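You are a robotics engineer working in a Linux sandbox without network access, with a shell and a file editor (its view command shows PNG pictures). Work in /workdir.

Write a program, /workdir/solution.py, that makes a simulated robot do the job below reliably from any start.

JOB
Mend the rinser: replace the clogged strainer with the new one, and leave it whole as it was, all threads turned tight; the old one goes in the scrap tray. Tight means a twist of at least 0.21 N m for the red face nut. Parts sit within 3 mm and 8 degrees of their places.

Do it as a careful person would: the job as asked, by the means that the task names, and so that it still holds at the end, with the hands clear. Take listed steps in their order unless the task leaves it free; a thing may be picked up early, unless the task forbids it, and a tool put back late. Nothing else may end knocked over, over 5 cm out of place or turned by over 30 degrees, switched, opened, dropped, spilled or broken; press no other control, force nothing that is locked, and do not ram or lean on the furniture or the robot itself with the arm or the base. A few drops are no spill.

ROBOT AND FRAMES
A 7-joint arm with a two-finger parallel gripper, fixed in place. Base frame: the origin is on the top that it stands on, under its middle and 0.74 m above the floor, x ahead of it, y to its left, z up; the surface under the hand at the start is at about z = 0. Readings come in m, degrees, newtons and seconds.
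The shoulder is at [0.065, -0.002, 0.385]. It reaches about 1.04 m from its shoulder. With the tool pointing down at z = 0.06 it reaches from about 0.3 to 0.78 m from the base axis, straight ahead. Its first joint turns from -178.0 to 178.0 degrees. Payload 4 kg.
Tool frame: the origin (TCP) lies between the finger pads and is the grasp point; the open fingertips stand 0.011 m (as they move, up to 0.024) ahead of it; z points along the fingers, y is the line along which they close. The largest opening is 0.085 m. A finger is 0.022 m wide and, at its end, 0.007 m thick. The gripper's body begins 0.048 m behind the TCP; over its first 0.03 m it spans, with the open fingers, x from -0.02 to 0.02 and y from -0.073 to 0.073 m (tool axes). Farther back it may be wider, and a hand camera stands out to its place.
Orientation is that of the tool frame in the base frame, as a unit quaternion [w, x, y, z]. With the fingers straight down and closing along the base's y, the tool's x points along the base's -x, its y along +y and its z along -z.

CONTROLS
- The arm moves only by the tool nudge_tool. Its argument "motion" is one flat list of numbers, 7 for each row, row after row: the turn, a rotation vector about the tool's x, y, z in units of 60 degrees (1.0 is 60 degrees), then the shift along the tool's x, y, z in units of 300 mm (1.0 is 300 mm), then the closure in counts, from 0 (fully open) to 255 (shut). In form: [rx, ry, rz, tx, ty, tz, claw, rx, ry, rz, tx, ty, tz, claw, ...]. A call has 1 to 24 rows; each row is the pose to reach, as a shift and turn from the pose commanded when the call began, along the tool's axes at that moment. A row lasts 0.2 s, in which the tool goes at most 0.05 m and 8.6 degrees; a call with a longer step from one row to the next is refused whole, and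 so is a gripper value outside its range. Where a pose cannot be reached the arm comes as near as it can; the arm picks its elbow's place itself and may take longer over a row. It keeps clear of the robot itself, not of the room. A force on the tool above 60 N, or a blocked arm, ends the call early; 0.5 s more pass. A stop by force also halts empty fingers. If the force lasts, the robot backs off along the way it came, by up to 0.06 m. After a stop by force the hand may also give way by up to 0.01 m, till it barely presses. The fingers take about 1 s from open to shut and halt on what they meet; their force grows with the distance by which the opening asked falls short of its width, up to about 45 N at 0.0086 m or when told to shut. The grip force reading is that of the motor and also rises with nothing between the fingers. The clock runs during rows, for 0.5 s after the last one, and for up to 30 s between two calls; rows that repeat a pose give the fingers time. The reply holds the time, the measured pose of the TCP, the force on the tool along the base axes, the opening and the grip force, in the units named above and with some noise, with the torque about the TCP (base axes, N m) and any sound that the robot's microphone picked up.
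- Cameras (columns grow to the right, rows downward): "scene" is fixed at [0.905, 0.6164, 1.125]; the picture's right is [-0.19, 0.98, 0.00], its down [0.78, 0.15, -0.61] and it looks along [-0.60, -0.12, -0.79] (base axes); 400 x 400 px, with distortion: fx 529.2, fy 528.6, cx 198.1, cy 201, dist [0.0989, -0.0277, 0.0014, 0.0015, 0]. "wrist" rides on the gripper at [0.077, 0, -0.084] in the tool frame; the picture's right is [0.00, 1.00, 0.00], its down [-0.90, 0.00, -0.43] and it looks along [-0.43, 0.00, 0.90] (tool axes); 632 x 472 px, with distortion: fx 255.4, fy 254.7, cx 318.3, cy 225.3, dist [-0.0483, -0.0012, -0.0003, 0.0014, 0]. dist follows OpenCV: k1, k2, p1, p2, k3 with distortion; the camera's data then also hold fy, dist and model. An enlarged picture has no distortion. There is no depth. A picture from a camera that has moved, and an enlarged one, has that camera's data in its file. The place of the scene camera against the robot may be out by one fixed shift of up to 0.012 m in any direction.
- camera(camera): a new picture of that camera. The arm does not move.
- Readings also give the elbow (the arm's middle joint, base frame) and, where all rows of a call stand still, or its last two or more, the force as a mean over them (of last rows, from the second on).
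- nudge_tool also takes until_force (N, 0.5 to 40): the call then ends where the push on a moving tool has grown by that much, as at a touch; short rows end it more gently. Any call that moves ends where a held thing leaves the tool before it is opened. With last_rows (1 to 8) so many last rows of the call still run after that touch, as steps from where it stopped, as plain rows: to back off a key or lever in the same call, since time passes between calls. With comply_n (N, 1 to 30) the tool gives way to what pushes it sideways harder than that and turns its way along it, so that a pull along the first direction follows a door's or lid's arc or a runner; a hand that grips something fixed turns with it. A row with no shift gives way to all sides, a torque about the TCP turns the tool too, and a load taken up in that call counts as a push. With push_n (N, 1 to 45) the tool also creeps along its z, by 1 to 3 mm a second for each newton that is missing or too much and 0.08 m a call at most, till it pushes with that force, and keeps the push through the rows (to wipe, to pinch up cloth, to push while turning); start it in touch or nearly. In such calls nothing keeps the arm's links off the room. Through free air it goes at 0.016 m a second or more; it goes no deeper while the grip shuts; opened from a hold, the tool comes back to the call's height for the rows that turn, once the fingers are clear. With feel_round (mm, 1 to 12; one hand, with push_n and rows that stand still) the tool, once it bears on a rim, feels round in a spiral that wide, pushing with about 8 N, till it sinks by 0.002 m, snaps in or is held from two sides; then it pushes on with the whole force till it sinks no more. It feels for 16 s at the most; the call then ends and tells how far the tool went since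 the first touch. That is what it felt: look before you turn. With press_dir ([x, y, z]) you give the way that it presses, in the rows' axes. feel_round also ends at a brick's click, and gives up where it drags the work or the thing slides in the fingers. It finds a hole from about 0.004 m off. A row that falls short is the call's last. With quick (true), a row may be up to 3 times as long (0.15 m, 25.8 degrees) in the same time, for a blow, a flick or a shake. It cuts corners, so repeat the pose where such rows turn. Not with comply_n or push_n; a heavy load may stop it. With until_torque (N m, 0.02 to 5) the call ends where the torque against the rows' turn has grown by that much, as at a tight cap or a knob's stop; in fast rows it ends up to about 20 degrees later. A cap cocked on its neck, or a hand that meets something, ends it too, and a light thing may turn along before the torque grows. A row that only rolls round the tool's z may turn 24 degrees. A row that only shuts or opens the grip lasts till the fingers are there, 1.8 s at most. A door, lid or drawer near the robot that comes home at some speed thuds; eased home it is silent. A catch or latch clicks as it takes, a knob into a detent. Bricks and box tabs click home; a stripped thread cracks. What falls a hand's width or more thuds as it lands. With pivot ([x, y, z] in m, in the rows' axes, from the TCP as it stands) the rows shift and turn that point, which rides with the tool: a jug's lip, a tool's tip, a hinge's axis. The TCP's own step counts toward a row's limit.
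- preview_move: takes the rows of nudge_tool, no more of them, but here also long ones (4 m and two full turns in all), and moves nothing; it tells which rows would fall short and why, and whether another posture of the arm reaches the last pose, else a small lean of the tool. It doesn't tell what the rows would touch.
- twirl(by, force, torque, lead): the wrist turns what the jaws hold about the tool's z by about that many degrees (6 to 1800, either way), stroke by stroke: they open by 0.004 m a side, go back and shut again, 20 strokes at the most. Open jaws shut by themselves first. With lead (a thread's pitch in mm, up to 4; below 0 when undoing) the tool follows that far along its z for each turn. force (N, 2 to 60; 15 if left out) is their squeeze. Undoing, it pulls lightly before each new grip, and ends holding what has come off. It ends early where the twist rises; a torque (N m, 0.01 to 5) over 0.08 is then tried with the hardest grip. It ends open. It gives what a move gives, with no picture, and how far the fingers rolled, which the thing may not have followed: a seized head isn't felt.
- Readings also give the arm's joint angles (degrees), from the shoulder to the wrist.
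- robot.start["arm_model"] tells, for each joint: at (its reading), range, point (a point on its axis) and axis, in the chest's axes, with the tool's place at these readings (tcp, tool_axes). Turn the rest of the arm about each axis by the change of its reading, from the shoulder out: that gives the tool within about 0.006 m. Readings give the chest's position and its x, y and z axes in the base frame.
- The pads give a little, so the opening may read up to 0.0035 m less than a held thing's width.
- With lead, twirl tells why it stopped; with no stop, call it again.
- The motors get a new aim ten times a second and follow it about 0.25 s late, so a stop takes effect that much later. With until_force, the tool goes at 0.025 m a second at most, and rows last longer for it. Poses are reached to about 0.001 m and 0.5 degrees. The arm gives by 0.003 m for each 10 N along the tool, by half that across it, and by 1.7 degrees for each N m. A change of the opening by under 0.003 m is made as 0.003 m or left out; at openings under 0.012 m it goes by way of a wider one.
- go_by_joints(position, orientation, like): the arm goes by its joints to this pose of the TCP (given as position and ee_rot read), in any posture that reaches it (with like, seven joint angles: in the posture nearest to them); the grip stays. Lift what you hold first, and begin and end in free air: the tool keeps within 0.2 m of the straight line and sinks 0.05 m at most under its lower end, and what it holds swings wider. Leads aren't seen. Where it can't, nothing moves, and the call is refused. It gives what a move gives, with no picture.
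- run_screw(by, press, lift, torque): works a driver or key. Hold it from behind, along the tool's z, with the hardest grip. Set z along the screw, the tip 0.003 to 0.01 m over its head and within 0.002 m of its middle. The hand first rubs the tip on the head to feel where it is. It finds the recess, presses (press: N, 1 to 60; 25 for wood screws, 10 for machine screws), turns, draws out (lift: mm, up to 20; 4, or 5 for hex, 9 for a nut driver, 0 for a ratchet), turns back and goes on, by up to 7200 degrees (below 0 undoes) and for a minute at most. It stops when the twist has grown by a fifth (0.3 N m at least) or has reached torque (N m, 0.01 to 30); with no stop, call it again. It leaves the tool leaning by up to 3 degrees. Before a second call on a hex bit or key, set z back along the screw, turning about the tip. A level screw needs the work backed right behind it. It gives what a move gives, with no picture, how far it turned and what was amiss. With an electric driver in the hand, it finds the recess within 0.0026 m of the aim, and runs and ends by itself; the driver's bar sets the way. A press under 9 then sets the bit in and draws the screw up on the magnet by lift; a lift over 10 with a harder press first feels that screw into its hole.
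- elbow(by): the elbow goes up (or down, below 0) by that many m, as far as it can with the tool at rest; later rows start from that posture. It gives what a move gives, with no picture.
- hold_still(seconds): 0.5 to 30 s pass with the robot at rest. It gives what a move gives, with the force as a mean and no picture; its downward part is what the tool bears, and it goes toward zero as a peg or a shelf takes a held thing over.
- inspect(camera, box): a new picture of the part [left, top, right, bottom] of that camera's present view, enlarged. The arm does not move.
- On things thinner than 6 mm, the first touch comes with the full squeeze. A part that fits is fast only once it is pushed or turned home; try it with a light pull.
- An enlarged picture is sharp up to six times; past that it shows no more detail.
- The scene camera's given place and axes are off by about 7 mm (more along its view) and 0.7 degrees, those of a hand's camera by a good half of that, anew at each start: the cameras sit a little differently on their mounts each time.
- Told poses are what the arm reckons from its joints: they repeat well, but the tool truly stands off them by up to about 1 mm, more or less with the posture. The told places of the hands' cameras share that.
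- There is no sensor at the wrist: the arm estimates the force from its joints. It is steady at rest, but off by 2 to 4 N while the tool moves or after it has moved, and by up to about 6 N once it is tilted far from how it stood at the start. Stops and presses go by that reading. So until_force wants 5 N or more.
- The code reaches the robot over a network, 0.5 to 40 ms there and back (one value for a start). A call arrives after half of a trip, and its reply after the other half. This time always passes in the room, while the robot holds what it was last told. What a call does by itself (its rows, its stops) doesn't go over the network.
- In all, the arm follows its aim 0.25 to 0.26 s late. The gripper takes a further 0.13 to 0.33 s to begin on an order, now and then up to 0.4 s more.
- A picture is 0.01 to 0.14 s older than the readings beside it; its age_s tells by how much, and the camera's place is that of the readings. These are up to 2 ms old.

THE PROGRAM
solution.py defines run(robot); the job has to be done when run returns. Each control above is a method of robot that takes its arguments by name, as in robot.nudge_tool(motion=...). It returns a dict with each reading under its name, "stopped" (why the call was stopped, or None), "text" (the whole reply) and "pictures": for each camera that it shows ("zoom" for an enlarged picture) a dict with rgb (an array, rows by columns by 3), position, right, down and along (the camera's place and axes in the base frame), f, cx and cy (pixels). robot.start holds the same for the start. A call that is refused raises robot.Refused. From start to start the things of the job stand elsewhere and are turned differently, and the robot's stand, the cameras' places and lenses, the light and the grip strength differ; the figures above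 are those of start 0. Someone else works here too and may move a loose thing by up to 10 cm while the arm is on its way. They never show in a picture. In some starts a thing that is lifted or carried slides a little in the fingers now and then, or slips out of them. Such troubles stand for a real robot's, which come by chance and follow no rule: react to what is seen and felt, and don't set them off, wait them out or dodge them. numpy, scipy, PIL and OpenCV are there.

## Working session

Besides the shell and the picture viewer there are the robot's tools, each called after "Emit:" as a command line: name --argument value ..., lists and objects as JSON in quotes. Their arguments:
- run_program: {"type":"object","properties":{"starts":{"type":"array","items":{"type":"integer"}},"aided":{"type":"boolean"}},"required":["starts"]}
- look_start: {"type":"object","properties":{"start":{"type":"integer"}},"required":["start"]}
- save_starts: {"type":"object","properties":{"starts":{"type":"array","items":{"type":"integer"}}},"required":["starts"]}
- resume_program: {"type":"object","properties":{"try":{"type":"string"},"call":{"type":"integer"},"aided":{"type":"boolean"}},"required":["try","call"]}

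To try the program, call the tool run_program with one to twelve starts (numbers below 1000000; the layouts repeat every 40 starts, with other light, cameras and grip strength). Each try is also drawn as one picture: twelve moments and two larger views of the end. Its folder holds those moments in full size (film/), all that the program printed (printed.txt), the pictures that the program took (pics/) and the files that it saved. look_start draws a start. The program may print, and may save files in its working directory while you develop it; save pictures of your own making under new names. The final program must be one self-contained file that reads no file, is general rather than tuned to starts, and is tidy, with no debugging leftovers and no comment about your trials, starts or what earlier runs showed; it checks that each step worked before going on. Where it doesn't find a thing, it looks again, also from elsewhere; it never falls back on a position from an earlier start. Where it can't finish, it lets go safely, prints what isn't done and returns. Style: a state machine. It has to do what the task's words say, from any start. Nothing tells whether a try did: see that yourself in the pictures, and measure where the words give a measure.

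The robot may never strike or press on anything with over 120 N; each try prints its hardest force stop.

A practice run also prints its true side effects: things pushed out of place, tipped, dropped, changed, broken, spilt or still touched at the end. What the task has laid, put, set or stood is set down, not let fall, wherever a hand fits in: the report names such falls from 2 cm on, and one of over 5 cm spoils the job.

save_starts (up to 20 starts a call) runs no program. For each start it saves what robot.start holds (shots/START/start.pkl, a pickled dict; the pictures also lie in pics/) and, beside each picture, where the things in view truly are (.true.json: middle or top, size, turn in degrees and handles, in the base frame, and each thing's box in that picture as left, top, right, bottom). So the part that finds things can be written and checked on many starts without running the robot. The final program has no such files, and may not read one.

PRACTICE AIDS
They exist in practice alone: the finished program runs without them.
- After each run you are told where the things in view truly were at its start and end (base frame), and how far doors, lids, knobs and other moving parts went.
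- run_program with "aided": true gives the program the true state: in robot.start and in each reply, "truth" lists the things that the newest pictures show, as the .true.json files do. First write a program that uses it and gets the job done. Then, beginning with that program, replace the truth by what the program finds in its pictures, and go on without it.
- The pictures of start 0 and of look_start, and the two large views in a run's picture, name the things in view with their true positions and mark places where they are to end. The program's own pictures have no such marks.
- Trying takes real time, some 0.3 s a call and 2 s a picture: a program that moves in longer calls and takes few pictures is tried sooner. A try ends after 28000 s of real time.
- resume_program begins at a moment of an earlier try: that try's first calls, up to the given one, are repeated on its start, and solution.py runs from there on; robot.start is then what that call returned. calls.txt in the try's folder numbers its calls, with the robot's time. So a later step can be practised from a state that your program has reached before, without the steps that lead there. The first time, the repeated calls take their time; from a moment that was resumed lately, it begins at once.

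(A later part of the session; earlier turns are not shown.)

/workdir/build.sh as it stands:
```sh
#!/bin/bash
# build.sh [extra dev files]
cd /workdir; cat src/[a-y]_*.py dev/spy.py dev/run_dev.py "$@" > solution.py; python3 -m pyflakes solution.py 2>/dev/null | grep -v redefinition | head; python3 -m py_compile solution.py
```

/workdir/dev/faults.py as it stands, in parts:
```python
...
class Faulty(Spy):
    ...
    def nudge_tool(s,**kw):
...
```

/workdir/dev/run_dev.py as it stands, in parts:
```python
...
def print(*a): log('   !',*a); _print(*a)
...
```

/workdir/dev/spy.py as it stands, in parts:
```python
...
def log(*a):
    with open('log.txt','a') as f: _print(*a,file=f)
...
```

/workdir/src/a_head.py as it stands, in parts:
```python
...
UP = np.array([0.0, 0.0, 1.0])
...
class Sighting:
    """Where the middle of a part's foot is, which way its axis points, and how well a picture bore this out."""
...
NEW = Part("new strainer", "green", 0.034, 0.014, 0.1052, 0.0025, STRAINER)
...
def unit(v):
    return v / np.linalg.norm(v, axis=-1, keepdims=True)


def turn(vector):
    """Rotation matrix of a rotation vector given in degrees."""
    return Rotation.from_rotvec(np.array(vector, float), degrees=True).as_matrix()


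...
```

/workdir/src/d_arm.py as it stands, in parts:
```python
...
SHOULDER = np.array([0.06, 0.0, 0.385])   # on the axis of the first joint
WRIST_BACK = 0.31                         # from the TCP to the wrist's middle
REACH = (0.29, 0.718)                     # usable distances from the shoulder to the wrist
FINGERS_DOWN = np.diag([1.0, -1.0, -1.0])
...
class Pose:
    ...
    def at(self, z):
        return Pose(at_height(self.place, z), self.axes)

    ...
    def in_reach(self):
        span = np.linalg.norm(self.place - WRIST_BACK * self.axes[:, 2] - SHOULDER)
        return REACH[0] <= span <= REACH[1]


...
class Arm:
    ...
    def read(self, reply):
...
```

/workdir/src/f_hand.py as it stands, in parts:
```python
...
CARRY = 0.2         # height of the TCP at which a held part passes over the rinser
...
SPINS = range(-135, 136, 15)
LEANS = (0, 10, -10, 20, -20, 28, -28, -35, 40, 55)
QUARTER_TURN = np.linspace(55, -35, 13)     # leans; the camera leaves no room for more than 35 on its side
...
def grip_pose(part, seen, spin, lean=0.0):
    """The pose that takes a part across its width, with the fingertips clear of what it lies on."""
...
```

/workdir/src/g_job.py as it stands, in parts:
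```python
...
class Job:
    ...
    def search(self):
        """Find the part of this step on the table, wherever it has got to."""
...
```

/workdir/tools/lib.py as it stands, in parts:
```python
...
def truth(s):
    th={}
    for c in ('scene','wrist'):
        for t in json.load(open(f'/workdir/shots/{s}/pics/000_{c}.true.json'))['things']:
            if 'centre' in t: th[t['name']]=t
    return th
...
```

```bash
cd /workdir && cat dev/spy.py dev/run_dev.py dev/faults.py tools/sum.py tools/tr.sh tools/show.sh tools/lib.py; ls runs | tail -12
```

```text
# ---- development wrapper: logs every call
KNOWN=('clock','position','ee_rot','wrist_force','ft_torque','opening','grasp_force','joint angles','elbow','chest position','chest axes',"joints allow a turn about the tool's z of",'truth','mean force')
np.set_printoptions(precision=4,suppress=True,linewidth=200)
def log(*a):
    with open('log.txt','a') as f: _print(*a,file=f)
import builtins; _print=builtins.print
class Spy:
    def __init__(s,robot): s._r=robot; s.start=robot.start; s.Refused=robot.Refused; s.n=0; s.pics=0; s.truth=robot.start.get('truth')
    def __getattr__(s,name):
        f=getattr(s._r,name)
        def call(**kw):
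            s.n+=1
            try: r=f(**kw)
            except s.Refused as e:
                log(f'#{s.n} {name} REFUSED {e}'); raise
            if r.get('truth'): s.truth=r['truth']
            o={k:v for k,v in kw.items() if k not in('motion','position','orientation','like')}
            if name in('camera','inspect'):
                s.pics+=1
                t=' '.join(f"{t['name'].split()[-2][:3]}{t['centre']}/{t['tilt']}".replace(' ','') for t in r.get('truth') or [] if 'centre' in t and t['name'].split()[0] in('red','blue','white','new','clogged'))
                log(f'#{s.n} pic{s.pics} {name} {kw["camera"]} {t}')
            elif name=='preview_move': log(f'#{s.n} preview',r['text'][:140])
            else:
                w,x,y,z=r['ee_rot']; P=Pose(np.array(r['position']),Rotation.from_quat([x,y,z,w]).as_matrix()); j=r['joint angles']
                snd=[l[:150] for l in r['text'].split('\n') if l.split(':')[0] not in KNOWN and not l.startswith('stop')]
                log(f"#{s.n} {name[:5]}{len(kw.get('motion',[]))//7 or ''} {o or ''} t={r['clock']} {P.place} sp={P.spin:.0f} ln={np.round(P.lean[:2],1)} F={r['wrist_force']} Tz={r['ft_torque'][2]} op={r['opening']} gf={r['grasp_force']:.0f} j3={j[2]:.0f} j7={j[6]:.0f} {('STOP '+r['stopped'][8:90]) if r['stopped'] else ''} {snd or ''}")
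            return r
        return call
def true_of(spy,name):
    for t in spy.truth or []:
        if t['name']==name and 'centre' in t: return t


def _f(x):
    if isinstance(x,Sighting): return f'<{(x.place*1e3).round(1)} {np.degrees(x.axis[:2]).round(1)}{"v" if x.axis[2]<0 else ""} q{x.quality:.2f}>'
    return str(x).replace('\n',' ').replace('array','').replace('np.float64','')[:330]
def trace(*a): log('   >',*[_f(x) for x in a])
def print(*a): log('   !',*a); _print(*a)
def run(robot):
    Job(Spy(robot)).run()

# ---- fault injection: drops during carries
import random
class Faulty(Spy):
    job=None
    def setup(s,job):
        s.job=job; s.rng=random.Random(str(np.round(np.asarray(s.start['pictures']['scene']['rgb']).mean(),3))+SALT)
        s.todo=s.rng.sample(DROPS,NDROPS); log('   ! planned drops',s.todo); s.skip={d:s.rng.choice((0,0,1)) for d in s.todo}
    def nudge_tool(s,**kw):
        raw=Spy.__getattr__(s,'nudge_tool'); j=s.job; h=j.hand; m=kw['motion']
        key=(h.part.name.split()[0],j.steps[0].place.name) if h.part and j.steps else None
        if key in s.todo and len(kw)==1 and len(m)>=21 and j.arm.pose.place[2]>.19 and j.state.name in('PARK','DISCARD','PUT_ON'):
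            if s.skip[key] and j.state.name!='PUT_ON': s.skip[key]-=1; return raw(**kw)
            s.todo.remove(key); n=s.rng.randint(1,len(m)//7); raw(motion=m[:7*n])
            a=s.rng.choice((0,15,30,45,60)); k=int(a/8)+1; log('   ! DROP',key,a)
            rows=lambda sign,claw:[v for i in range(1,k+1) for v in (0,sign*a*i/k/60,0,0,0,0,claw)]
            raw(motion=rows(1,255)); raw(motion=[0,0,0,0,0,0,0]); r=dict(raw(motion=rows(-1,255)+rows(-1,255)[-7:]*4))
            r['stopped']='stopped: the held thing left the tool'; return r
        return raw(**kw)
SALT='a'; NDROPS=2
DROPS=[('face','PARK'),('bumper','PARK'),('clogged','DISCARD'),('new','PUT_ON'),('bumper','PUT_ON'),('face','PUT_ON')]
_trace=trace
def run(robot):
    global trace
    f=Faulty(robot); job=Job(f); f.setup(job)
    def trace(*a):
        if a[0] in State.__members__: job.state=State[a[0]]
        _trace(*a)
    job.run()
#!/usr/bin/env python3
# sum.py RUNPREFIX [full] : states and messages per run, compact
import sys,glob,re
AB=dict(FIND_RINSER='',SURVEY='',UNSCREW='uns',LIFT_OFF='lift',PARK='park',TURN_OVER='turn',DISCARD='disc',SEARCH='SRCH',PICK_UP='pick',PUT_ON='put',INSPECT='insp',SCREW_ON='screw',CHECK='check',GIVE_UP='GIVEUP')
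for d in sorted(glob.glob(f'/workdir/runs/{sys.argv[1]}*')):
    out=[];part=''
    try: L=open(d+'/log.txt').read().split('\n')
    except OSError: continue
    for l in L:
        m=re.match(r'   > ([A-Z_]+) (.*)',l)
        if m:
            p=m.group(2).split(' ')[0] if m.group(2)!='face nut' else 'nut'
            if p!=part: out.append(f'|{p.upper()}:'); part=p
            out.append(AB[m.group(1)])
        elif l.startswith('   !') and 'planned' not in l: out.append('['+l[5:60].replace("'",'')+']')
        elif 'feel_round' in l: out.append('~')
    print(d.split('/')[-1],' '.join(x for x in out if x)[:1100])
#!/bin/bash
# tr.sh RUN [from-pattern] : traces on one line
sed -n "/${2:-FIND_RINSER}/,\$p" /workdir/runs/$1/log.txt | grep '   [>!]\|feel_round' | sed -E "s/ +/ /g; s/\[ /[/g; s/^ > //; s/.press_dir.*t=/ t=/; s/\{.push_n[^t]*//; s/^aim.*//; s/^survey.*//" | grep . | cut -c1-100 | uniq | awk '{printf "%s; ", $0} END{print ""}' | cut -c1-${3:-2500}
#!/bin/bash
# show.sh RUN FROM TO : compact log between line numbers
sed -n "${2:-1},${3:-9999}p" /workdir/runs/$1/log.txt | grep -v ' preview every' | sed -E "s/ pic([0-9]+) (camera|inspect) (wrist|scene).*/ \2/; s/'until_force': /uf/; s/'until_torque': /ut/; s/Sighting|place=|axis=|quality=//g; s/ +/ /g; s/ ln=\[[-0. ]*[0-4]?[ -0.]*[0-4]? ?\]//; s/ gf=[0-9]+//; s/ j7=[-0-9]+//" | cut -c1-${4:-170}
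import glob, json, pickle, os, sys
for f in sorted(glob.glob('/workdir/src/[a-y]_*.py')): exec(compile(open(f).read(),f,'exec'),globals())
np.set_printoptions(precision=4,suppress=True,linewidth=170)
def shot(s): return pickle.load(open(f'/workdir/shots/{s}/start.pkl','rb'))
def truth(s):
    th={}
    for c in ('scene','wrist'):
        for t in json.load(open(f'/workdir/shots/{s}/pics/000_{c}.true.json'))['things']:
            if 'centre' in t: th[t['name']]=t
    return th
def load(f):
    f=f.replace('.png','').replace('.json','')
    p=json.load(open(f+'.json')); p['rgb']=cv2.imread(f+'.png')[...,::-1].copy(); return p
def run_views(run):
    """name -> View of a run's pictures"""
    cast={n:View(load(f'{run}/pics/000_{n}')).cast for n in('wrist','scene')}
    out={}
    for f in sorted(glob.glob(f'{run}/pics/*.png')):
        p=load(f); n=os.path.basename(f)[:-4]
        v=View(p,cast['scene' if p['rgb'].shape[0]==p['rgb'].shape[1] else 'wrist']); v.name=n; out[n]=v
    return out
def draw(view,items,scale=1):
    im=np.ascontiguousarray(view.rgb[...,::-1].astype(np.uint8))
    for part,s in items:
        pts=circles(s.place,s.axis,((HOLE_CIRCLE,Holes.LEVEL),) if part is FACE else part.outline,36)
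        for q in view.pixels(pts): cv2.circle(im,tuple(int(round(x*4)) for x in np.clip(q,-999,2000)),4,(0,255,255) if s.quality>.6 else (255,0,255),-1,cv2.LINE_AA,2)
    return im
import re
def run_log(name):
    """(views corrected, [truth dict per pic], rinser) of a run"""
    run=f'/workdir/runs/{name}'; L=open(run+'/log.txt').read()
    m=re.search(r'> survey (\[.*?\]) (\[.*?\])',L); err=np.array(eval(m.group(1))); rin=np.array(eval(m.group(2)))
    cast={n:View(load(f'{run}/pics/000_{n}')).cast for n in('wrist','scene')}
    fs=sorted((f for f in glob.glob(f'{run}/pics/*.png') if not os.path.basename(f).startswith('000')),key=lambda f:int(os.path.basename(f).split('_')[0]))
    info={}
    for k,kind,cam,rest in re.findall(r'#\d+ pic(\d+) (\w+) (\w+) (.*)',L):
        info[int(k)]=(kind,cam,{n:(np.array(eval(p)),float(t)) for n,p,t in re.findall(r'(\w+)(\[.*?\])/(\d+)',rest)})
    def view(k):
        v=View(load(fs[k-1]),cast[info[k][1]]); return v.corrected(err) if info[k][1]=='wrist' else v
    return view,info,rin
021_start0
021_start7
021_start9
022_start0
022_start8
022_start9
023_start11
023_start12
023_start13
023_start15
023_start16
023_start3
```

```bash
cd /workdir && python3 tools/sum.py 023_start16; grep -n 'go_by\|go_b\|REFUSED\|no way' runs/023_start16/log.txt | cut -c1-220 | head -12; grep -n 'preview' runs/023_start16/log.txt | grep -v 'every row' | cut -c1-190 | sed -n '1,6p'
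```

```text
023_start16 |NUT: uns park turn |BUMPER: lift park turn |CLOGGED: lift disc [DROP (clogged, DISCARD) 30] [the clogged strainer slipped out; looking for it] insp SRCH pick disc |NEW: pick put insp |BUMPER: pick put insp |SPRAY: insp |NUT: pick put [DROP (face, PUT_ON) 60] [the face nut slipped out; looking for it] insp SRCH pick pick park turn turn pick put [put_on: no way there for the arm] park turn pick put [put_on: no way there for the arm] put [put_on: no way there for the arm] park turn pick put [put_on: no way there for the arm] put [put_on: no way there for the arm] park turn pick put [put_on: no way there for the arm] put [put_on: no way there for the arm] park turn pick put [put_on: no way there for the arm] put [put_on: no way there for the arm] park turn pick put [put_on: no way there for the arm] put [put_on: no way there for the arm] park turn pick put [put_on: no way there for the arm] put [put_on: no way there for the arm] park turn pick GIVEUP [not done: screw the face nut on tight]
353:#278 go_by_joints REFUSED it found no way there; nothing moved
354:#279 go_by_joints REFUSED it found no way there; nothing moved
355:#280 go_by_joints REFUSED it found no way there; nothing moved
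356:   ! put_on: no way there for the arm
388:#305 go_by_joints REFUSED it found no way there; nothing moved
389:#306 go_by_joints REFUSED it found no way there; nothing moved
390:#307 go_by_joints REFUSED it found no way there; nothing moved
391:   ! put_on: no way there for the arm
396:#311 go_by_joints REFUSED it found no way there; nothing moved
397:#312 go_by_joints REFUSED it found no way there; nothing moved
398:#313 go_by_joints REFUSED it found no way there; nothing moved
399:   ! put_on: no way there for the arm
350:#275 preview would fall short: row 12, 13, 14, 15, 16, 17, 18, 19, 20, 21, 22 (row 12: joint 6, 7 at its end (1 is at the shoulder); short by 0.011 m and
352:#277 preview would fall short: row 12, 13, 14, 15, 16, 17, 18, 19, 20, 21, 22 (row 12: joint 7 at its end (1 is at the shoulder); short by 0.011 m and 9.
371:#291 preview would fall short: row 9, 10, 11, 12, 13, 14, 15, 16, 17, 18, 19, 20, 21 (row 9: joint 6, 7 at its end (1 is at the shoulder); short by 0.002
385:#302 preview would fall short: row 7, 8, 9, 10, 11, 12, 13, 14, 15, 16 (row 7: joint 7 at its end (1 is at the shoulder); short by 0.012 m and 7.0 degree
387:#304 preview would fall short: row 6, 7, 8, 9, 10, 11, 12, 13, 14, 15 (row 6: joint 6, 7 at its end (1 is at the shoulder); short by 0.004 m and 3.0 degr
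393:#308 preview would fall short: row 6, 7, 8, 9, 10, 11, 12, 13, 14, 15 (row 6: joint 6, 7 at its end (1 is at the shoulder); short by 0.004 m and 3.0 degr
```

```bash
cd /workdir && python3 - <<'E'
import re
p='src/d_arm.py'; s=open(p).read()
s=s.replace('''REACH = (0.29, 0.718) ''','''UPPER_ARM, FOREARM = 0.4208, 0.3143
REACH = (0.29, 0.718) ''')
s=s.replace('''        span = np.linalg.norm(self.place - WRIST_BACK * self.axes[:, 2] - SHOULDER)
        return REACH[0] <= span <= REACH[1]
''','''        """Whether the arm gets there with its elbow up and its wrist bent downward, short of its stop."""
        fingers = self.axes[:, 2]
        to_wrist = self.place - WRIST_BACK * fingers - SHOULDER
        span, hinge = np.linalg.norm(to_wrist), unit(np.cross(UP, to_wrist))
        if not REACH[0] <= span <= REACH[1]:
            return False
        dip = np.degrees(np.arccos((FOREARM ** 2 + span ** 2 - UPPER_ARM ** 2) / (2 * FOREARM * span)))
        forearm = turn(dip * hinge) @ to_wrist / span
        return fingers @ np.cross(hinge, forearm) > 0.08 and fingers @ forearm > -0.42
''')
open(p,'w').write(s)
E
cd tools && python3 - <<'E'
from lib import *
for r in (.25,.3,.35,.37,.4,.5,.6,.7,.78,.84):
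    seen=Sighting(SHOULDER*[1,1,0]+[r,0,0],UP)
    ok=[(sp,l) for sp in (0,90,135) for l in LEANS if grip_pose(NEW,seen,sp,l).in_reach() and grip_pose(NEW,seen,sp,l).at(CARRY).in_reach()]
    q=[sp for sp in SPINS if all(grip_pose(NEW,seen,sp,l).in_reach() for l in QUARTER_TURN)]
    print(r,{sp:[l for s,l in ok if s==sp] for sp in (0,90,135)},'quarter',q)
E
cd .. && ./build.sh
```

```text
0.25 {0: [-10, -20, -28, -35], 90: [-35, 40, 55], 135: [20, 28, 40, 55]} quarter []
0.3 {0: [-10, -20, -28, -35], 90: [28, -28, -35, 40, 55], 135: [10, 20, 28, 40, 55]} quarter []
0.35 {0: [-10, -20, -28, -35], 90: [10, -10, 20, -20, 28, -28, -35, 40, 55], 135: [10, 20, 28, 40, 55]} quarter []
0.37 {0: [0, -10, -20, -28, -35], 90: [0, 10, -10, 20, -20, 28, -28, -35, 40, 55], 135: [0, 10, 20, 28, 40, 55]} quarter [-90, 90]
0.4 {0: [0, -10, -20, -28, -35], 90: [0, 10, -10, 20, -20, 28, -28, -35, 40, 55], 135: [0, 10, 20, 28, 40, 55]} quarter [-105, -90, -75, 75, 90, 105]
0.5 {0: [0, 10, -10, -20, -28, -35], 90: [0, 10, -10, 20, -20, 28, -28, -35, 40, 55], 135: [0, 10, -10, 20, 28, 40]} quarter [-120, -105, -90, -75, -60, 60, 75, 90, 105, 120]
0.6 {0: [0, 10, -10], 90: [0, 10, -10, 20, -20, 28, -28, -35, 40, 55], 135: [0, 10, -10, 20, -20, -28]} quarter [-90, -75, 75, 90]
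0.7 {0: [0, 10, 20], 90: [0, 10, -10, 20, -20], 135: [0, -10, -20, -28, -35]} quarter []
0.78 {0: [20, 28], 90: [], 135: [-20, -28, -35]} quarter []
0.84 {0: [28, 40], 90: [], 135: []} quarter []
```

Emit:
run_program --starts '[14,17,19,20,21,22,23,24,25,26,27,28]' --aided true

```text
start 14: the program ran to its end; ended at 426 s after 267 calls; force stops 0; side effects: none; picture: runs/024_start14/film.png
truly, at the start (base frame, m): new strainer middle [0.114, 0.547, 0.007], turned 151.0 degrees; blue bumper ring middle [0.219, 0.629, 0.116], turned 45.0 degrees; white spray face middle [0.219, 0.629, 0.129], turned 45.0 degrees; red face nut middle [0.219, 0.629, 0.144], turned 45.0 degrees; scrap tray top [0.028, 0.424, 0.004], turned 45.0 degrees
truly, at the end (base frame, m): blue bumper ring middle [0.219, 0.63, 0.115], turned 45.0 degrees; white spray face middle [0.219, 0.63, 0.129], turned 45.0 degrees; red face nut middle [0.219, 0.629, 0.144], turned -101.0 degrees; clogged strainer middle [0.029, 0.423, 0.011], turned 78.0 degrees; scrap tray top [0.028, 0.424, 0.004], turned 45.0 degrees; scrap tray middle [0.028, 0.424, 0.013], turned 45.0 degrees; leaflet middle [-0.021, 0.703, 0.133], turned 50.0 degrees; brass thumb nut middle [-0.179, 0.16, 0.009], turned 45.0 degrees; brass thumb nut middle [-0.229, 0.202, 0.009], turned 45.0 degrees; brass thumb nut middle [-0.279, 0.244, 0.009], turned 45.0 degrees
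the rinser is mended

start 17: the program ran to its end; ended at 428 s after 263 calls; force stops 0; side effects: none; picture: runs/024_start17/film.png
truly, at the start (base frame, m): new strainer middle [0.306, 0.598, 0.007], turned 28.0 degrees; blue bumper ring middle [0.184, 0.665, 0.116], turned 45.0 degrees; white spray face middle [0.184, 0.665, 0.129], turned 45.0 degrees; red face nut middle [0.184, 0.665, 0.144], turned 45.0 degrees; scrap tray top [-0.007, 0.46, 0.004], turned 45.0 degrees; scrap tray middle [-0.007, 0.46, 0.013], turned 45.0 degrees
truly, at the end (base frame, m): blue bumper ring middle [0.183, 0.665, 0.115], turned 45.0 degrees; white spray face middle [0.184, 0.665, 0.129], turned 45.0 degrees; red face nut middle [0.184, 0.665, 0.144], turned 72.0 degrees; clogged strainer middle [-0.008, 0.458, 0.011], turned 64.0 degrees; scrap tray top [-0.007, 0.46, 0.004], turned 45.0 degrees; scrap tray middle [-0.007, 0.46, 0.013], turned 45.0 degrees; brass thumb nut middle [-0.214, 0.196, 0.009], turned 45.0 degrees; brass thumb nut middle [-0.264, 0.238, 0.009], turned 45.0 degrees; brass thumb nut middle [-0.315, 0.279, 0.009], turned 45.0 degrees; leaflet middle [0.086, 0.817, 0.133], turned 40.0 degrees
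the rinser is mended

start 19: the program ran to its end; ended at 424 s after 266 calls; force stops 0; side effects: none; picture: runs/024_start19/film.png
truly, at the start (base frame, m): new strainer middle [0.405, 0.122, 0.007], turned -27.0 degrees; blue bumper ring middle [0.34, 0.4, 0.116], turned -90.0 degrees; white spray face middle [0.34, 0.4, 0.129], turned -90.0 degrees; red face nut middle [0.34, 0.4, 0.144], turned -90.0 degrees; scrap tray top [0.33, 0.68, 0.004], turned -90.0 degrees
truly, at the end (base frame, m): blue bumper ring middle [0.34, 0.401, 0.115], turned -91.0 degrees; white spray face middle [0.34, 0.4, 0.129], turned -91.0 degrees; red face nut middle [0.34, 0.4, 0.144], turned 135.0 degrees; clogged strainer middle [0.327, 0.68, 0.011], turned -120.0 degrees; scrap tray top [0.33, 0.68, 0.004], turned -90.0 degrees; scrap tray middle [0.33, 0.68, 0.013], turned -90.0 degrees; leaflet middle [0.513, 0.447, 0.133], turned -96.0 degrees
the rinser is mended

start 20: the program ran to its end; ended at 437 s after 270 calls; force stops 0; side effects: none; picture: runs/024_start20/film.png
truly, at the start (base frame, m): new strainer middle [0.39, 0.679, 0.007], turned 39.0 degrees; blue bumper ring middle [0.184, 0.665, 0.116], turned 45.0 degrees; white spray face middle [0.184, 0.665, 0.129], turned 45.0 degrees; red face nut middle [0.184, 0.665, 0.144], turned 45.0 degrees; scrap tray top [-0.007, 0.46, 0.004], turned 45.0 degrees; scrap tray middle [-0.007, 0.46, 0.013], turned 45.0 degrees
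truly, at the end (base frame, m): blue bumper ring middle [0.183, 0.666, 0.115], turned 45.0 degrees; white spray face middle [0.184, 0.665, 0.129], turned 45.0 degrees; red face nut middle [0.184, 0.665, 0.144], turned 76.0 degrees; clogged strainer middle [-0.007, 0.459, 0.011], turned 53.0 degrees; scrap tray top [-0.007, 0.46, 0.004], turned 45.0 degrees; scrap tray middle [-0.007, 0.46, 0.013], turned 45.0 degrees; leaflet middle [0.051, 0.772, 0.133], turned 46.0 degrees; brass thumb nut middle [-0.214, 0.196, 0.009], turned 45.0 degrees; brass thumb nut middle [-0.265, 0.238, 0.009], turned 45.0 degrees; brass thumb nut middle [-0.315, 0.279, 0.009], turned 45.0 degrees
the rinser is mended

start 21: the program ran to its end; ended at 444 s after 282 calls; force stops 0; side effects: none; picture: runs/024_start21/film.png
truly, at the start (base frame, m): new strainer middle [0.261, 0.776, 0.007], turned 142.0 degrees; blue bumper ring middle [0.184, 0.665, 0.116], turned 45.0 degrees; white spray face middle [0.184, 0.665, 0.129], turned 45.0 degrees; red face nut middle [0.184, 0.665, 0.144], turned 45.0 degrees; scrap tray top [-0.007, 0.46, 0.004], turned 45.0 degrees; scrap tray middle [-0.007, 0.46, 0.013], turned 45.0 degrees
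truly, at the end (base frame, m): blue bumper ring middle [0.184, 0.666, 0.115], turned 46.0 degrees; white spray face middle [0.184, 0.665, 0.129], turned 46.0 degrees; red face nut middle [0.184, 0.665, 0.144], turned 69.0 degrees; clogged strainer middle [-0.007, 0.459, 0.011], turned 51.0 degrees; scrap tray top [-0.007, 0.46, 0.004], turned 45.0 degrees; scrap tray middle [-0.007, 0.46, 0.013], turned 45.0 degrees; brass thumb nut middle [-0.214, 0.196, 0.009], turned 45.0 degrees; brass thumb nut middle [-0.265, 0.238, 0.009], turned 45.0 degrees; leaflet middle [0.025, 0.821, 0.133], turned 44.0 degrees; brass thumb nut middle [-0.315, 0.279, 0.009], turned 45.0 degrees
the rinser is mended

start 22: the program ran to its end; ended at 403 s after 264 calls; force stops 0; side effects: none; picture: runs/024_start22/film.png
truly, at the start (base frame, m): new strainer middle [0.413, 0.274, 0.007], turned 121.0 degrees; blue bumper ring middle [0.45, 0.11, 0.116], turned -180.0 degrees; white spray face middle [0.45, 0.11, 0.129], turned -180.0 degrees; red face nut middle [0.45, 0.11, 0.144], turned -180.0 degrees; scrap tray top [0.73, 0.12, 0.004], turned 180.0 degrees
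truly, at the end (base frame, m): blue bumper ring middle [0.45, 0.11, 0.115], turned -180.0 degrees; white spray face middle [0.45, 0.11, 0.129], turned -180.0 degrees; red face nut middle [0.45, 0.11, 0.144], turned 66.0 degrees; clogged strainer middle [0.729, 0.119, 0.011], turned -140.0 degrees; scrap tray top [0.73, 0.12, 0.004], turned -180.0 degrees; scrap tray middle [0.73, 0.12, 0.013], turned -180.0 degrees; leaflet middle [0.389, -0.053, 0.133], turned 175.0 degrees
the rinser is mended

start 23: the program ran to its end; ended at 422 s after 266 calls; force stops 0; side effects: none; picture: runs/024_start23/film.png
truly, at the start (base frame, m): new strainer middle [0.365, -0.142, 0.007], turned 12.0 degrees; blue bumper ring middle [0.523, 0.042, 0.116], turned -135.0 degrees; white spray face middle [0.523, 0.042, 0.129], turned -135.0 degrees; red face nut middle [0.523, 0.042, 0.144], turned -135.0 degrees; scrap tray top [0.714, 0.247, 0.004], turned -135.0 degrees; scrap tray middle [0.714, 0.247, 0.013], turned -135.0 degrees
truly, at the end (base frame, m): blue bumper ring middle [0.523, 0.042, 0.115], turned -135.0 degrees; white spray face middle [0.523, 0.042, 0.129], turned -135.0 degrees; red face nut middle [0.523, 0.042, 0.144], turned 92.0 degrees; clogged strainer middle [0.713, 0.249, 0.011], turned -149.0 degrees; scrap tray top [0.714, 0.247, 0.004], turned -135.0 degrees; scrap tray middle [0.714, 0.247, 0.013], turned -135.0 degrees
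the rinser is mended

start 24: the program ran to its end; ended at 433 s after 289 calls; force stops 0; side effects: none; picture: runs/024_start24/film.png
truly, at the start (base frame, m): new strainer middle [0.422, -0.051, 0.007], turned 175.0 degrees; blue bumper ring middle [0.523, 0.042, 0.116], turned -135.0 degrees; white spray face middle [0.523, 0.042, 0.129], turned -135.0 degrees; red face nut middle [0.523, 0.042, 0.144], turned -135.0 degrees; scrap tray top [0.714, 0.247, 0.004], turned -135.0 degrees; leaflet middle [0.614, -0.142, 0.133], turned -142.0 degrees; scrap tray middle [0.714, 0.247, 0.013], turned -135.0 degrees
truly, at the end (base frame, m): blue bumper ring middle [0.524, 0.042, 0.115], turned -136.0 degrees; white spray face middle [0.524, 0.042, 0.129], turned -135.0 degrees; red face nut middle [0.523, 0.042, 0.144], turned 91.0 degrees; clogged strainer middle [0.713, 0.248, 0.011], turned -142.0 degrees; scrap tray top [0.714, 0.247, 0.004], turned -135.0 degrees; scrap tray middle [0.714, 0.247, 0.013], turned -135.0 degrees; leaflet middle [0.614, -0.142, 0.133], turned -142.0 degrees
the rinser is mended

start 25: the program ran to its end; ended at 441 s after 265 calls; force stops 0; side effects: none; picture: runs/024_start25/film.png
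truly, at the start (base frame, m): new strainer middle [0.71, 0.334, 0.007], turned -153.0 degrees; blue bumper ring middle [0.55, 0.34, 0.116], turned 0.0 degrees; white spray face middle [0.55, 0.34, 0.129], turned 0.0 degrees; red face nut middle [0.55, 0.34, 0.144], turned 0.0 degrees; scrap tray top [0.27, 0.33, 0.004], turned 0.0 degrees
truly, at the end (base frame, m): blue bumper ring middle [0.551, 0.339, 0.115], turned 0.0 degrees; white spray face middle [0.551, 0.339, 0.129], turned 0.0 degrees; red face nut middle [0.55, 0.34, 0.144], turned 33.0 degrees; clogged strainer middle [0.269, 0.328, 0.011], turned 23.0 degrees; scrap tray top [0.27, 0.33, 0.004], turned 0.0 degrees; scrap tray middle [0.27, 0.33, 0.013], turned 0.0 degrees; leaflet middle [0.508, 0.549, 0.133], turned -1.0 degrees; brass thumb nut middle [-0.063, 0.29, 0.009], turned 0.0 degrees; brass thumb nut middle [-0.069, 0.355, 0.009], turned 0.0 degrees; brass thumb nut middle [-0.075, 0.42, 0.009], turned 0.0 degrees
the rinser is mended

start 26: the program ran to its end; ended at 482 s after 297 calls; force stops 0; side effects: none; picture: runs/024_start26/film.png
truly, at the start (base frame, m): new strainer middle [0.382, 0.635, 0.007], turned 113.0 degrees; blue bumper ring middle [0.254, 0.665, 0.116], turned 45.0 degrees; white spray face middle [0.254, 0.665, 0.129], turned 45.0 degrees; red face nut middle [0.254, 0.665, 0.144], turned 45.0 degrees; scrap tray top [0.064, 0.46, 0.004], turned 45.0 degrees; brass thumb nut middle [-0.194, 0.238, 0.009], turned 45.0 degrees; brass thumb nut middle [-0.244, 0.279, 0.009], turned 45.0 degrees; brass thumb nut middle [-0.144, 0.196, 0.009], turned 45.0 degrees; scrap tray middle [0.064, 0.46, 0.013], turned 45.0 degrees
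truly, at the end (base frame, m): blue bumper ring middle [0.255, 0.665, 0.115], turned 44.0 degrees; white spray face middle [0.255, 0.665, 0.129], turned 44.0 degrees; red face nut middle [0.254, 0.665, 0.144], turned 78.0 degrees; clogged strainer middle [0.066, 0.458, 0.011], turned 76.0 degrees; scrap tray top [0.064, 0.46, 0.004], turned 45.0 degrees; scrap tray middle [0.064, 0.46, 0.013], turned 45.0 degrees; brass thumb nut middle [-0.144, 0.196, 0.009], turned 45.0 degrees; brass thumb nut middle [-0.194, 0.238, 0.009], turned 45.0 degrees; brass thumb nut middle [-0.244, 0.279, 0.009], turned 45.0 degrees
put_on: the arm didn't get through: out of reach
put_on: the arm didn't get through: out of reach
the rinser is mended

start 27: the program ran to its end; ended at 434 s after 268 calls; force stops 0; side effects: none; picture: runs/024_start27/film.png
truly, at the start (base frame, m): new strainer middle [0.357, 0.535, 0.007], turned -8.0 degrees; blue bumper ring middle [0.184, 0.665, 0.116], turned 45.0 degrees; white spray face middle [0.184, 0.665, 0.129], turned 45.0 degrees; red face nut middle [0.184, 0.665, 0.144], turned 45.0 degrees; scrap tray top [-0.007, 0.46, 0.004], turned 45.0 degrees; scrap tray middle [-0.007, 0.46, 0.013], turned 45.0 degrees; leaflet middle [0.029, 0.813, 0.133], turned 51.0 degrees
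truly, at the end (base frame, m): blue bumper ring middle [0.184, 0.665, 0.115], turned 45.0 degrees; white spray face middle [0.184, 0.665, 0.129], turned 45.0 degrees; red face nut middle [0.184, 0.665, 0.144], turned -17.0 degrees; clogged strainer middle [-0.007, 0.458, 0.011], turned 64.0 degrees; scrap tray top [-0.007, 0.46, 0.004], turned 45.0 degrees; scrap tray middle [-0.007, 0.46, 0.013], turned 45.0 degrees; brass thumb nut middle [-0.214, 0.196, 0.009], turned 45.0 degrees; brass thumb nut middle [-0.265, 0.238, 0.009], turned 45.0 degrees; leaflet middle [0.029, 0.813, 0.133], turned 51.0 degrees; brass thumb nut middle [-0.315, 0.279, 0.009], turned 45.0 degrees
the rinser is mended

start 28: the program ran to its end; ended at 430 s after 265 calls; force stops 0; side effects: none; picture: runs/024_start28/film.png
truly, at the start (base frame, m): new strainer middle [0.32, 0.76, 0.007], turned -130.0 degrees; blue bumper ring middle [0.184, 0.594, 0.116], turned 45.0 degrees; white spray face middle [0.184, 0.594, 0.129], turned 45.0 degrees; red face nut middle [0.184, 0.594, 0.144], turned 45.0 degrees; scrap tray top [-0.007, 0.389, 0.004], turned 45.0 degrees
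truly, at the end (base frame, m): blue bumper ring middle [0.184, 0.596, 0.115], turned 45.0 degrees; white spray face middle [0.184, 0.594, 0.129], turned 45.0 degrees; red face nut middle [0.184, 0.594, 0.144], turned 70.0 degrees; clogged strainer middle [-0.007, 0.388, 0.011], turned 66.0 degrees; scrap tray top [-0.007, 0.389, 0.004], turned 45.0 degrees; scrap tray middle [-0.007, 0.389, 0.013], turned 45.0 degrees; brass thumb nut middle [-0.214, 0.125, 0.009], turned 45.0 degrees; brass thumb nut middle [-0.264, 0.167, 0.009], turned 45.0 degrees; brass thumb nut middle [-0.315, 0.209, 0.009], turned 45.0 degrees
the rinser is mended
```

```bash
cd /workdir; python3 tools/sum.py 024 | cut -c1-420; for r in runs/024*; do grep -h 'twists' $r/log.txt | cut -c1-90; done; grep -n 'out of reach' runs/024_start26/log.txt | cut -c1-330 | head
```

```text
024_start14 |NUT: uns park turn |BUMPER: lift park turn |CLOGGED: lift disc |NEW: pick put insp |BUMPER: pick put insp |SPRAY: insp |NUT: pick put screw |: check [the rinser is mended]
024_start17 |NUT: uns park turn |BUMPER: lift park turn |CLOGGED: lift disc |NEW: pick put insp |BUMPER: pick put insp |SPRAY: insp |NUT: pick put screw |: check [the rinser is mended]
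024_start19 |NUT: uns park turn |BUMPER: lift park turn |CLOGGED: lift disc |NEW: pick put insp |BUMPER: pick put insp |SPRAY: insp |NUT: pick put screw |: check [the rinser is mended]
024_start20 |NUT: uns park turn |BUMPER: lift park turn |CLOGGED: lift disc |NEW: pick put insp |BUMPER: pick put insp |SPRAY: insp |NUT: pick put screw |: check [the rinser is mended]
024_start21 |NUT: uns park turn |BUMPER: lift park turn |CLOGGED: lift disc |NEW: pick put insp |BUMPER: pick put insp |SPRAY: insp |NUT: pick put screw |: check [the rinser is mended]
024_start22 |NUT: uns park turn |BUMPER: lift park turn |CLOGGED: lift disc |NEW: pick put insp |BUMPER: pick put insp |SPRAY: insp |NUT: pick put screw |: check [the rinser is mended]
024_start23 |NUT: uns park turn |BUMPER: lift park turn |CLOGGED: lift disc |NEW: pick put insp |BUMPER: pick put insp |SPRAY: insp |NUT: pick put screw |: check [the rinser is mended]
024_start24 |NUT: uns park turn |BUMPER: lift park turn |CLOGGED: lift disc |NEW: pick put insp |BUMPER: pick put insp |SPRAY: insp |NUT: pick put screw |: check [the rinser is mended]
024_start25 |NUT: uns park turn |BUMPER: lift park turn |CLOGGED: lift disc |NEW: pick put insp |BUMPER: pick put insp |SPRAY: insp |NUT: pick put screw |: check [the rinser is mended]
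024_start26 |NUT: uns park turn |BUMPER: lift park turn |CLOGGED: lift disc |NEW: pick put [put_on: the arm didnt get through: out of reach] put [put_on: the arm didnt get through: out of reach] park turn pick put insp |BUMPER: pick put insp |SPRAY: insp |NUT: pick put screw |: check [the rinser is mended]
024_start27 |NUT: uns park turn |BUMPER: lift park turn |CLOGGED: lift disc |NEW: pick put insp |BUMPER: pick put insp |SPRAY: insp |NUT: pick put ~ screw |: check [the rinser is mended]
024_start28 |NUT: uns park turn |BUMPER: lift park turn |CLOGGED: lift disc |NEW: pick put insp |BUMPER: pick put insp |SPRAY: insp |NUT: pick put screw |: check [the rinser is mended]
   > twists [0.17 0.35 0.34 0.36 0.44 0.47] 0.09 0.1
   > twists [0.58 0.52] 0.01 0.03
   > twists [0.18 0.32 0.35] -0.13 -0.06
   > twists [ 0.17 -0.   -0.09 -0.19 -0.01 -0.  ] -0.12 -0.06
   > twists [0.5  0.61] 0.0 0.21
   > twists [ 0.58  0.44  0.4   0.12 -0.09  0.19] 0.12 -0.04
   > twists [0.28 0.46 0.29 0.19 0.31 0.52] 0.06 -0.09
   > twists [0.46 0.5 ] 0.08 -0.02
   > twists [0.64 0.4  0.47 0.57] 0.06 0.09
   > twists [ 0.66  0.27  0.34  0.16  0.2  -0.1 ] 0.04 -0.22
   > twists [ 0.39  0.23  0.32  0.12  0.09 -0.07] -0.11 -0.18
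   > twists [0.44 0.33] -0.09 -0.26
   > twists [0.39 0.4 ] -0.02 -0.06
   > twists [0.46 0.54] 0.08 -0.01
   > twists [0.19 0.34] -0.2 -0.16
   > twists [0.47 0.65] 0.07 0.06
162:#142 nudge2  t=237.9 [0.249  0.6476 0.1855] sp=-0 ln=[-9.3  2.9] F=[-0.4, -1.8, 0.5] Tz=0.24 op=0.0336 gf=42 j3=-12 j7=-0  ['out of reach, approached as far as the arm can: row 2 (row 2: joint 4 at its end (1 is at the shoulder); short by 0.021 m and 0.0 degrees)']
163:   ! put_on: the arm didn't get through: out of reach
173:#149 nudge2  t=243.2 [0.2492 0.6466 0.1855] sp=-0 ln=[-9.6  2.9] F=[-0.5, -0.7, 0.2] Tz=0.02 op=0.0336 gf=42 j3=3 j7=0  ['out of reach, approached as far as the arm can: row 2 (row 2: joint 4 at its end (1 is at the shoulder); short by 0.021 m and 0.0 degrees)']
174:   ! put_on: the arm didn't get through: out of reach
```

```bash
cd /workdir && cat > tools/moves.py <<'E'
#!/usr/bin/env python3
# moves.py RUNPREFIX : parts that changed place on the table between pictures without being held; slides in hand
import sys,glob,re,numpy as np
for d in sorted(glob.glob(f'/workdir/runs/{sys.argv[1]}*')):
    last={};out=[]
    for l in open(d+'/log.txt'):
        if re.match(r'#\d+ pic',l):
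            for n,p,t in re.findall(r'(\w+)(\[.*?\])/(\d+)',l):
                p=np.array(eval(p))
                if n in last and p[2]<.03 and last[n][2]<.03 and np.linalg.norm(p[:2]-last[n][:2])>.004: out.append(f'{l.split()[0]}:{n} moved {np.linalg.norm(p-last[n])*1e3:.0f}')
                last[n]=p
    if out: print(d.split('/')[-1],out[:10])
E
python3 tools/moves.py 024; python3 tools/moves.py 01; python3 tools/moves.py 02[0-2]; grep -h '> seat' runs/024*/log.txt | sed -E 's/ +/ /g; s/\[ /[/g' | awk '{k=$3" "$4; print}' | python3 -c "
import sys,re,numpy as np,collections
D=collections.defaultdict(list)
for l in sys.stdin:
    m=re.match(r' > seat (.*) <\[(.*?)\] .* q(.*)>',l); D[m.group(1)].append([*map(float,m.group(2).split()),float(m.group(3))])
for k,v in D.items():
    v=np.array(v); print(k,len(v),'mean',v.mean(0).round(2),'maxdist',np.linalg.norm(v[:,:3],axis=1).max().round(2),'minq',v[:,3].min())
"; bash tools/tr.sh 024_start27 'PUT_ON face' 900
```

```text
019_start6 ['#89:fac moved 45']
new strainer 12 mean [ 0.17  0.35 -0.47  0.8 ] maxdist 1.36 minq 0.69
bumper ring 12 mean [ 0.32  0.55 -0.66  0.89] maxdist 1.98 minq 0.83
spray face 24 mean [ 0.02  0.18 -0.14  0.84] maxdist 1.08 minq 0.67
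face nut 12 mean [ 0.   -0.14 -0.35  0.95] maxdist 0.73 minq 0.9
PUT_ON face nut; tip <[-0.2 0.1 0. ] [0. 0.] q1.00>; hold <[0.8 -0.1 27.7] [0. 0.]v q0.79>; hold <[0.6 -0.6 27.5] [0. 0.]v q0.78>; hold <[0.8 0.3 27.2] [0. 0.]v q0.78>; depth [0.4213 1.0358 3.162 ]; #209 nudge3 t=306.5 [0.1841 0.6648 0.1702] sp=120 ln=[0.3 -0.2] F=[1.8, 2.6, 2.7] Tz=-0.14 op=0.0273; depth [-0.0276 0.002 -0.4385]; SCREW_ON face nut; twists [0.19 0.34] -0.2 -0.16; CHECK ; seat face nut <[-0.2 -0.3 -0.2] [-0. -0.] q0.92>; seat spray face <[-0. 0.3 -0.1] [-0. 0.] q0.67>;  ! the rinser is mended; 
```

```bash
cd /workdir/tools && python3 - <<'E'
from lib import *
import glob,re
for d in sorted(glob.glob('/workdir/runs/0[12]*')):
    s=int(d.split('start')[1])
    try: L=open(d+'/log.txt').read()
    except OSError: continue
    t=truth(s%40).get('new strainer')
    m=re.search(r'pic\d+ .*?new(\[.*?\])/',L)
    if t and m:
        dd=np.linalg.norm(np.array(eval(m.group(1)))-t['centre'])
        if dd>.003: print(d,dd)
print(t)
E
cd ..; ls runs/024_start26; head -c 600 runs/024_start26/calls.txt; grep -n 'twists' runs/024_start14/log.txt; grep -n -B12 'twists' runs/024_start14/log.txt | cut -c1-170
```

```text
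{'name': 'new strainer', 'centre': [0.32, 0.76, 0.007], 'size': [0.034, 0.034, 0.014], 'yaw': -130.0, 'tilt': 0, 'foot_top_z': [0.0, 0.014], 'box': [490, 193, 510, 210]}
calls.txt
film
film.png
log.txt
pics
printed.txt
solution.py
1 0.1 s preview_move
2 4.7 s nudge_tool
3 4.7 s camera
4 4.8 s preview_move
5 6.5 s nudge_tool
6 6.5 s camera
7 6.6 s inspect
8 6.7 s preview_move
9 8.4 s nudge_tool
10 8.4 s camera
11 8.5 s inspect
12 8.5 s preview_move
13 12.7 s nudge_tool
14 12.7 s camera
15 12.8 s inspect
16 12.8 s preview_move
17 14.5 s nudge_tool
18 14.6 s camera
19 14.6 s inspect
20 14.7 s preview_move
21 18.8 s nudge_tool
22 18.8 s camera
23 18.9 s inspect
24 18.9 s preview_move
25 20.7 s nudge_tool
26 20.7 s camera
27 20.8 s inspect
28 23.3 s preview_move
29 25.2 s nudge_tool
30 27.3 s nudge_tool
31 28.1 s nudge_tool
312:   > twists [0.17 0.35 0.34 0.36 0.44 0.47] 0.09 0.1
300-#250 nudge1  t=406.3 [0.2189 0.6294 0.1635] sp=-120 ln=[-0.  -0.1] F=[-1.4, 1.7, -0.1] Tz=0.04 op=0.0376 gf=0 j3=58 j7=-95  
301-#251 nudge16  t=410.3 [0.2182 0.6298 0.1648] sp=120 ln=[0.1 0. ] F=[-2.0, 0.4, -0.5] Tz=0.04 op=0.0376 gf=0 j3=-54 j7=96  
302-#252 nudge1  t=411.0 [0.2183 0.6295 0.163 ] sp=120 ln=[-0.   0.1] F=[-2.0, 1.2, -0.1] Tz=0.04 op=0.0376 gf=0 j3=-54 j7=96  
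303-#253 nudge1  t=412.4 [0.2183 0.6293 0.163 ] sp=120 ln=[-0.   0.1] F=[-1.9, 0.2, 0.3] Tz=0.09 op=0.0281 gf=46 j3=-54 j7=96  
304-#254 nudge16 {'until_torque': 0.4} t=413.4 [0.2178 0.6296 0.1628] sp=99 ln=[-0.1  0.3] F=[-1.7, 1.2, -0.1] Tz=-0.23 op=0.0276 gf=47 j3=-40 j7=80 STOP in row 3: the to
305-#255 nudge2  t=414.4 [0.2183 0.6296 0.1628] sp=96 ln=[0.  0.5] F=[-3.1, 1.6, 0.0] Tz=0.17 op=0.0276 gf=47 j3=-39 j7=78  
306-#256 nudge2  t=415.3 [0.218  0.6296 0.1628] sp=92 ln=[0.2 0.6] F=[-1.8, 2.9, 1.2] Tz=0.35 op=0.0272 gf=47 j3=-39 j7=74  
307-#257 nudge2  t=416.2 [0.218  0.6297 0.1628] sp=88 ln=[0.2 0.6] F=[-1.6, 2.9, 0.9] Tz=0.34 op=0.0272 gf=47 j3=-38 j7=70  
308-#258 nudge2  t=417.1 [0.218  0.6298 0.1628] sp=84 ln=[0.2 0.7] F=[-0.9, 1.8, 1.8] Tz=0.36 op=0.0268 gf=47 j3=-37 j7=67  
309-#259 nudge2  t=418.0 [0.218  0.6299 0.1627] sp=80 ln=[0.1 0.4] F=[-1.7, 2.8, 0.6] Tz=0.44 op=0.0272 gf=47 j3=-36 j7=63  
310-#260 nudge2  t=418.9 [0.2181 0.6299 0.1627] sp=76 ln=[0.3 0.6] F=[-1.5, 4.9, 0.4] Tz=0.47 op=0.0272 gf=46 j3=-36 j7=60  
311-#261 nudge1  t=420.2 [0.218  0.6296 0.1626] sp=75 ln=[-0.1  0.4] F=[-1.2, 2.0, -0.6] Tz=0.1 op=0.042 gf=0 j3=-35 j7=59  
312:   > twists [0.17 0.35 0.34 0.36 0.44 0.47] 0.09 0.1
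```

```bash
cd /workdir && cat > solution.py <<'E'
import numpy as np
def run(robot):
    r=robot.nudge_tool(motion=[0,0,0,0,0,0,255]); out=[r['ft_torque'][2]]
    for i in range(24):
        r=robot.nudge_tool(motion=[0,0,-1/60,0,0,0,255,0,0,-2/60,0,0,0,255]); out.append(r['ft_torque'][2])
    print('back',out)
    r=robot.nudge_tool(motion=[0,0,0,0,0,0,128]); print('released',r['ft_torque'][2])
E
```

```text
(no output)
```

Emit:
resume_program --try "024_start14" --call 261 --aided true

```text
start 14: the program ran to its end; ended at 445 s after 26 calls; force stops 0; side effects: none; picture: runs/025_start14/film.png
truly, at the start (base frame, m): new strainer middle [0.114, 0.547, 0.007], turned 151.0 degrees; blue bumper ring middle [0.219, 0.629, 0.116], turned 45.0 degrees; white spray face middle [0.219, 0.629, 0.129], turned 45.0 degrees; red face nut middle [0.219, 0.629, 0.144], turned 45.0 degrees; scrap tray top [0.028, 0.424, 0.004], turned 45.0 degrees
truly, at the end (base frame, m): blue bumper ring middle [0.219, 0.63, 0.116], turned 45.0 degrees; white spray face middle [0.219, 0.63, 0.13], turned 45.0 degrees; red face nut middle [0.219, 0.629, 0.145], turned -58.0 degrees; clogged strainer middle [0.029, 0.423, 0.011], turned 78.0 degrees; scrap tray top [0.028, 0.424, 0.004], turned 45.0 degrees; leaflet middle [-0.021, 0.703, 0.133], turned 50.0 degrees; scrap tray middle [0.028, 0.424, 0.013], turned 45.0 degrees
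back [0.19, -0.19, -0.34, -0.31, -0.24, -0.14, -0.08, -0.07, -0.09, -0.12, -0.06, -0.12, 0.01, -0.09, -0.07, -0.09, -0.05, -0.11, -0.03, -0.16, -0.14, -0.13, -0.12, -0.06, -0.02]
released -0.06
```

```bash
cd /workdir && grep -n -A7 'UNSCREW' runs/024_start14/log.txt | cut -c1-150; for s in 19 27; do grep -B1 twists runs/024_start$s/log.txt | cut -c1-120; done
cat > solution.py <<'E'
import numpy as np
def run(robot):
    r=robot.nudge_tool(motion=[0,0,0,0,0,0,150]); out=[r['ft_torque'][2]]; y=[]
    r=robot.nudge_tool(motion=[0,0,0,0,0,0,255]); out.append(r['ft_torque'][2])
    for i in range(24):
        r=robot.nudge_tool(motion=[0,0,-1/60,0,0,0,255]); out.append(r['ft_torque'][2]); y.append(round(r['joint angles'][6],1))
    print('back',out); print(y)
    r=robot.nudge_tool(motion=[0,0,0,0,0,0,128]); print('released',r['ft_torque'][2])
E
```

```text
31:   > UNSCREW face nut
32-#28 preview every row is in reach
33-#29 nudge4  t=24.0 [0.2188 0.6298 0.1993] sp=-120 ln=[-0.  -0.1] F=[-2.3, -0.3, -0.3] Tz=-0.01 op=0.0464 gf=0 j3=38 j7=-103  
34-#30 nudge8 {'until_force': 10} t=26.1 [0.2183 0.6298 0.1635] sp=-120 ln=[-0.1  0. ] F=[-2.4, 1.2, 1.5] Tz=-0.06 op=0.0464 gf=0 j3=38 j7=-102  
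35-#31 nudge1  t=26.9 [0.2188 0.6296 0.164 ] sp=-120 ln=[-0.  -0.1] F=[-2.4, 1.1, 1.5] Tz=-0.05 op=0.0464 gf=0 j3=38 j7=-102  
36-#32 nudge1  t=28.2 [0.2184 0.6297 0.1633] sp=-120 ln=[-0.  -0.1] F=[-2.3, 0.9, 1.3] Tz=-0.06 op=0.0281 gf=47 j3=38 j7=-102  
37-#33 nudge16  t=32.4 [0.2194 0.6295 0.1641] sp=120 ln=[0.1 0.1] F=[-4.3, -0.4, 0.1] Tz=0.01 op=0.0281 gf=47 j3=-46 j7=100  
38-#34 nudge1  t=33.5 [0.2194 0.6296 0.1641] sp=120 ln=[0.1 0.1] F=[-3.7, -0.3, 0.0] Tz=-0.02 op=0.0376 gf=0 j3=-46 j7=100  
#260 nudge1  t=417.8 [0.3401 0.4006 0.1642] sp=93 ln=[ 0.1 -0. ] F=[0.8, -0.8, -0.8] Tz=-0.06 op=0.0421 gf=0 j3=-24 j7=7
   > twists [0.18 0.32 0.35] -0.13 -0.06
#262 nudge1  t=428.3 [0.1824 0.6646 0.1642] sp=96 ln=[0.1 0.3] F=[1.8, -0.1, 0.3] Tz=-0.16 op=0.042 gf=0 j3=-31 j7=84  
   > twists [0.19 0.34] -0.2 -0.16
```

Emit:
resume_program --try "024_start14" --call 31 --aided true

```text
start 14: the program ran to its end; ended at 47 s after 27 calls; force stops 0; side effects: none; picture: runs/026_start14/film.png
truly, at the start (base frame, m): new strainer middle [0.114, 0.547, 0.007], turned 151.0 degrees; blue bumper ring middle [0.219, 0.629, 0.116], turned 45.0 degrees; white spray face middle [0.219, 0.629, 0.129], turned 45.0 degrees; red face nut middle [0.219, 0.629, 0.144], turned 45.0 degrees; scrap tray top [0.028, 0.424, 0.004], turned 45.0 degrees
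truly, at the end (base frame, m): new strainer middle [0.114, 0.547, 0.007], turned 151.0 degrees; blue bumper ring middle [0.219, 0.629, 0.116], turned 45.0 degrees; white spray face middle [0.219, 0.629, 0.13], turned 45.0 degrees; red face nut middle [0.219, 0.629, 0.145], turned 69.0 degrees; scrap tray top [0.028, 0.424, 0.004], turned 45.0 degrees; leaflet middle [-0.021, 0.703, 0.133], turned 50.0 degrees; scrap tray middle [0.028, 0.424, 0.013], turned 45.0 degrees
back [-0.06, -0.06, -0.17, -0.18, -0.18, -0.17, -0.11, -0.11, -0.14, -0.12, -0.12, -0.12, -0.09, -0.12, -0.11, -0.1, -0.13, -0.13, -0.15, -0.15, -0.18, -0.15, -0.11, -0.09, -0.08, -0.07]
[-101.3, -100.5, -99.7, -98.7, -97.9, -97.0, -96.0, -95.0, -94.2, -93.2, -92.4, -91.3, -90.5, -89.5, -88.7, -87.7, -86.8, -85.7, -84.8, -83.9, -83.1, -82.2, -81.3, -80.4]
released -0.05
```

Emit:
resume_program --try "024_start14" --call 261 --aided true

```text
start 14: the program ran to its end; ended at 441 s after 27 calls; force stops 0; side effects: none; picture: runs/027_start14/film.png
truly, at the start (base frame, m): new strainer middle [0.114, 0.547, 0.007], turned 151.0 degrees; blue bumper ring middle [0.219, 0.629, 0.116], turned 45.0 degrees; white spray face middle [0.219, 0.629, 0.129], turned 45.0 degrees; red face nut middle [0.219, 0.629, 0.144], turned 45.0 degrees; scrap tray top [0.028, 0.424, 0.004], turned 45.0 degrees
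truly, at the end (base frame, m): blue bumper ring middle [0.219, 0.63, 0.116], turned 45.0 degrees; white spray face middle [0.219, 0.63, 0.129], turned 45.0 degrees; red face nut middle [0.219, 0.629, 0.144], turned -82.0 degrees; clogged strainer middle [0.029, 0.423, 0.011], turned 78.0 degrees; scrap tray top [0.028, 0.424, 0.004], turned 45.0 degrees; leaflet middle [-0.021, 0.703, 0.133], turned 50.0 degrees; scrap tray middle [0.028, 0.424, 0.013], turned 45.0 degrees
back [0.03, 0.12, -0.09, -0.15, -0.2, -0.24, -0.4, -0.3, -0.39, -0.14, -0.3, -0.32, -0.29, -0.29, -0.29, -0.26, -0.27, -0.23, -0.28, -0.3, -0.26, -0.12, -0.26, -0.16, -0.27, -0.23]
[59.3, 60.3, 61.0, 62.0, 63.1, 63.7, 64.7, 65.7, 66.8, 67.5, 68.7, 69.5, 70.6, 71.2, 72.3, 73.4, 74.1, 75.1, 76.2, 76.9, 78.1, 78.9, 79.9, 80.8]
released -0.09
```

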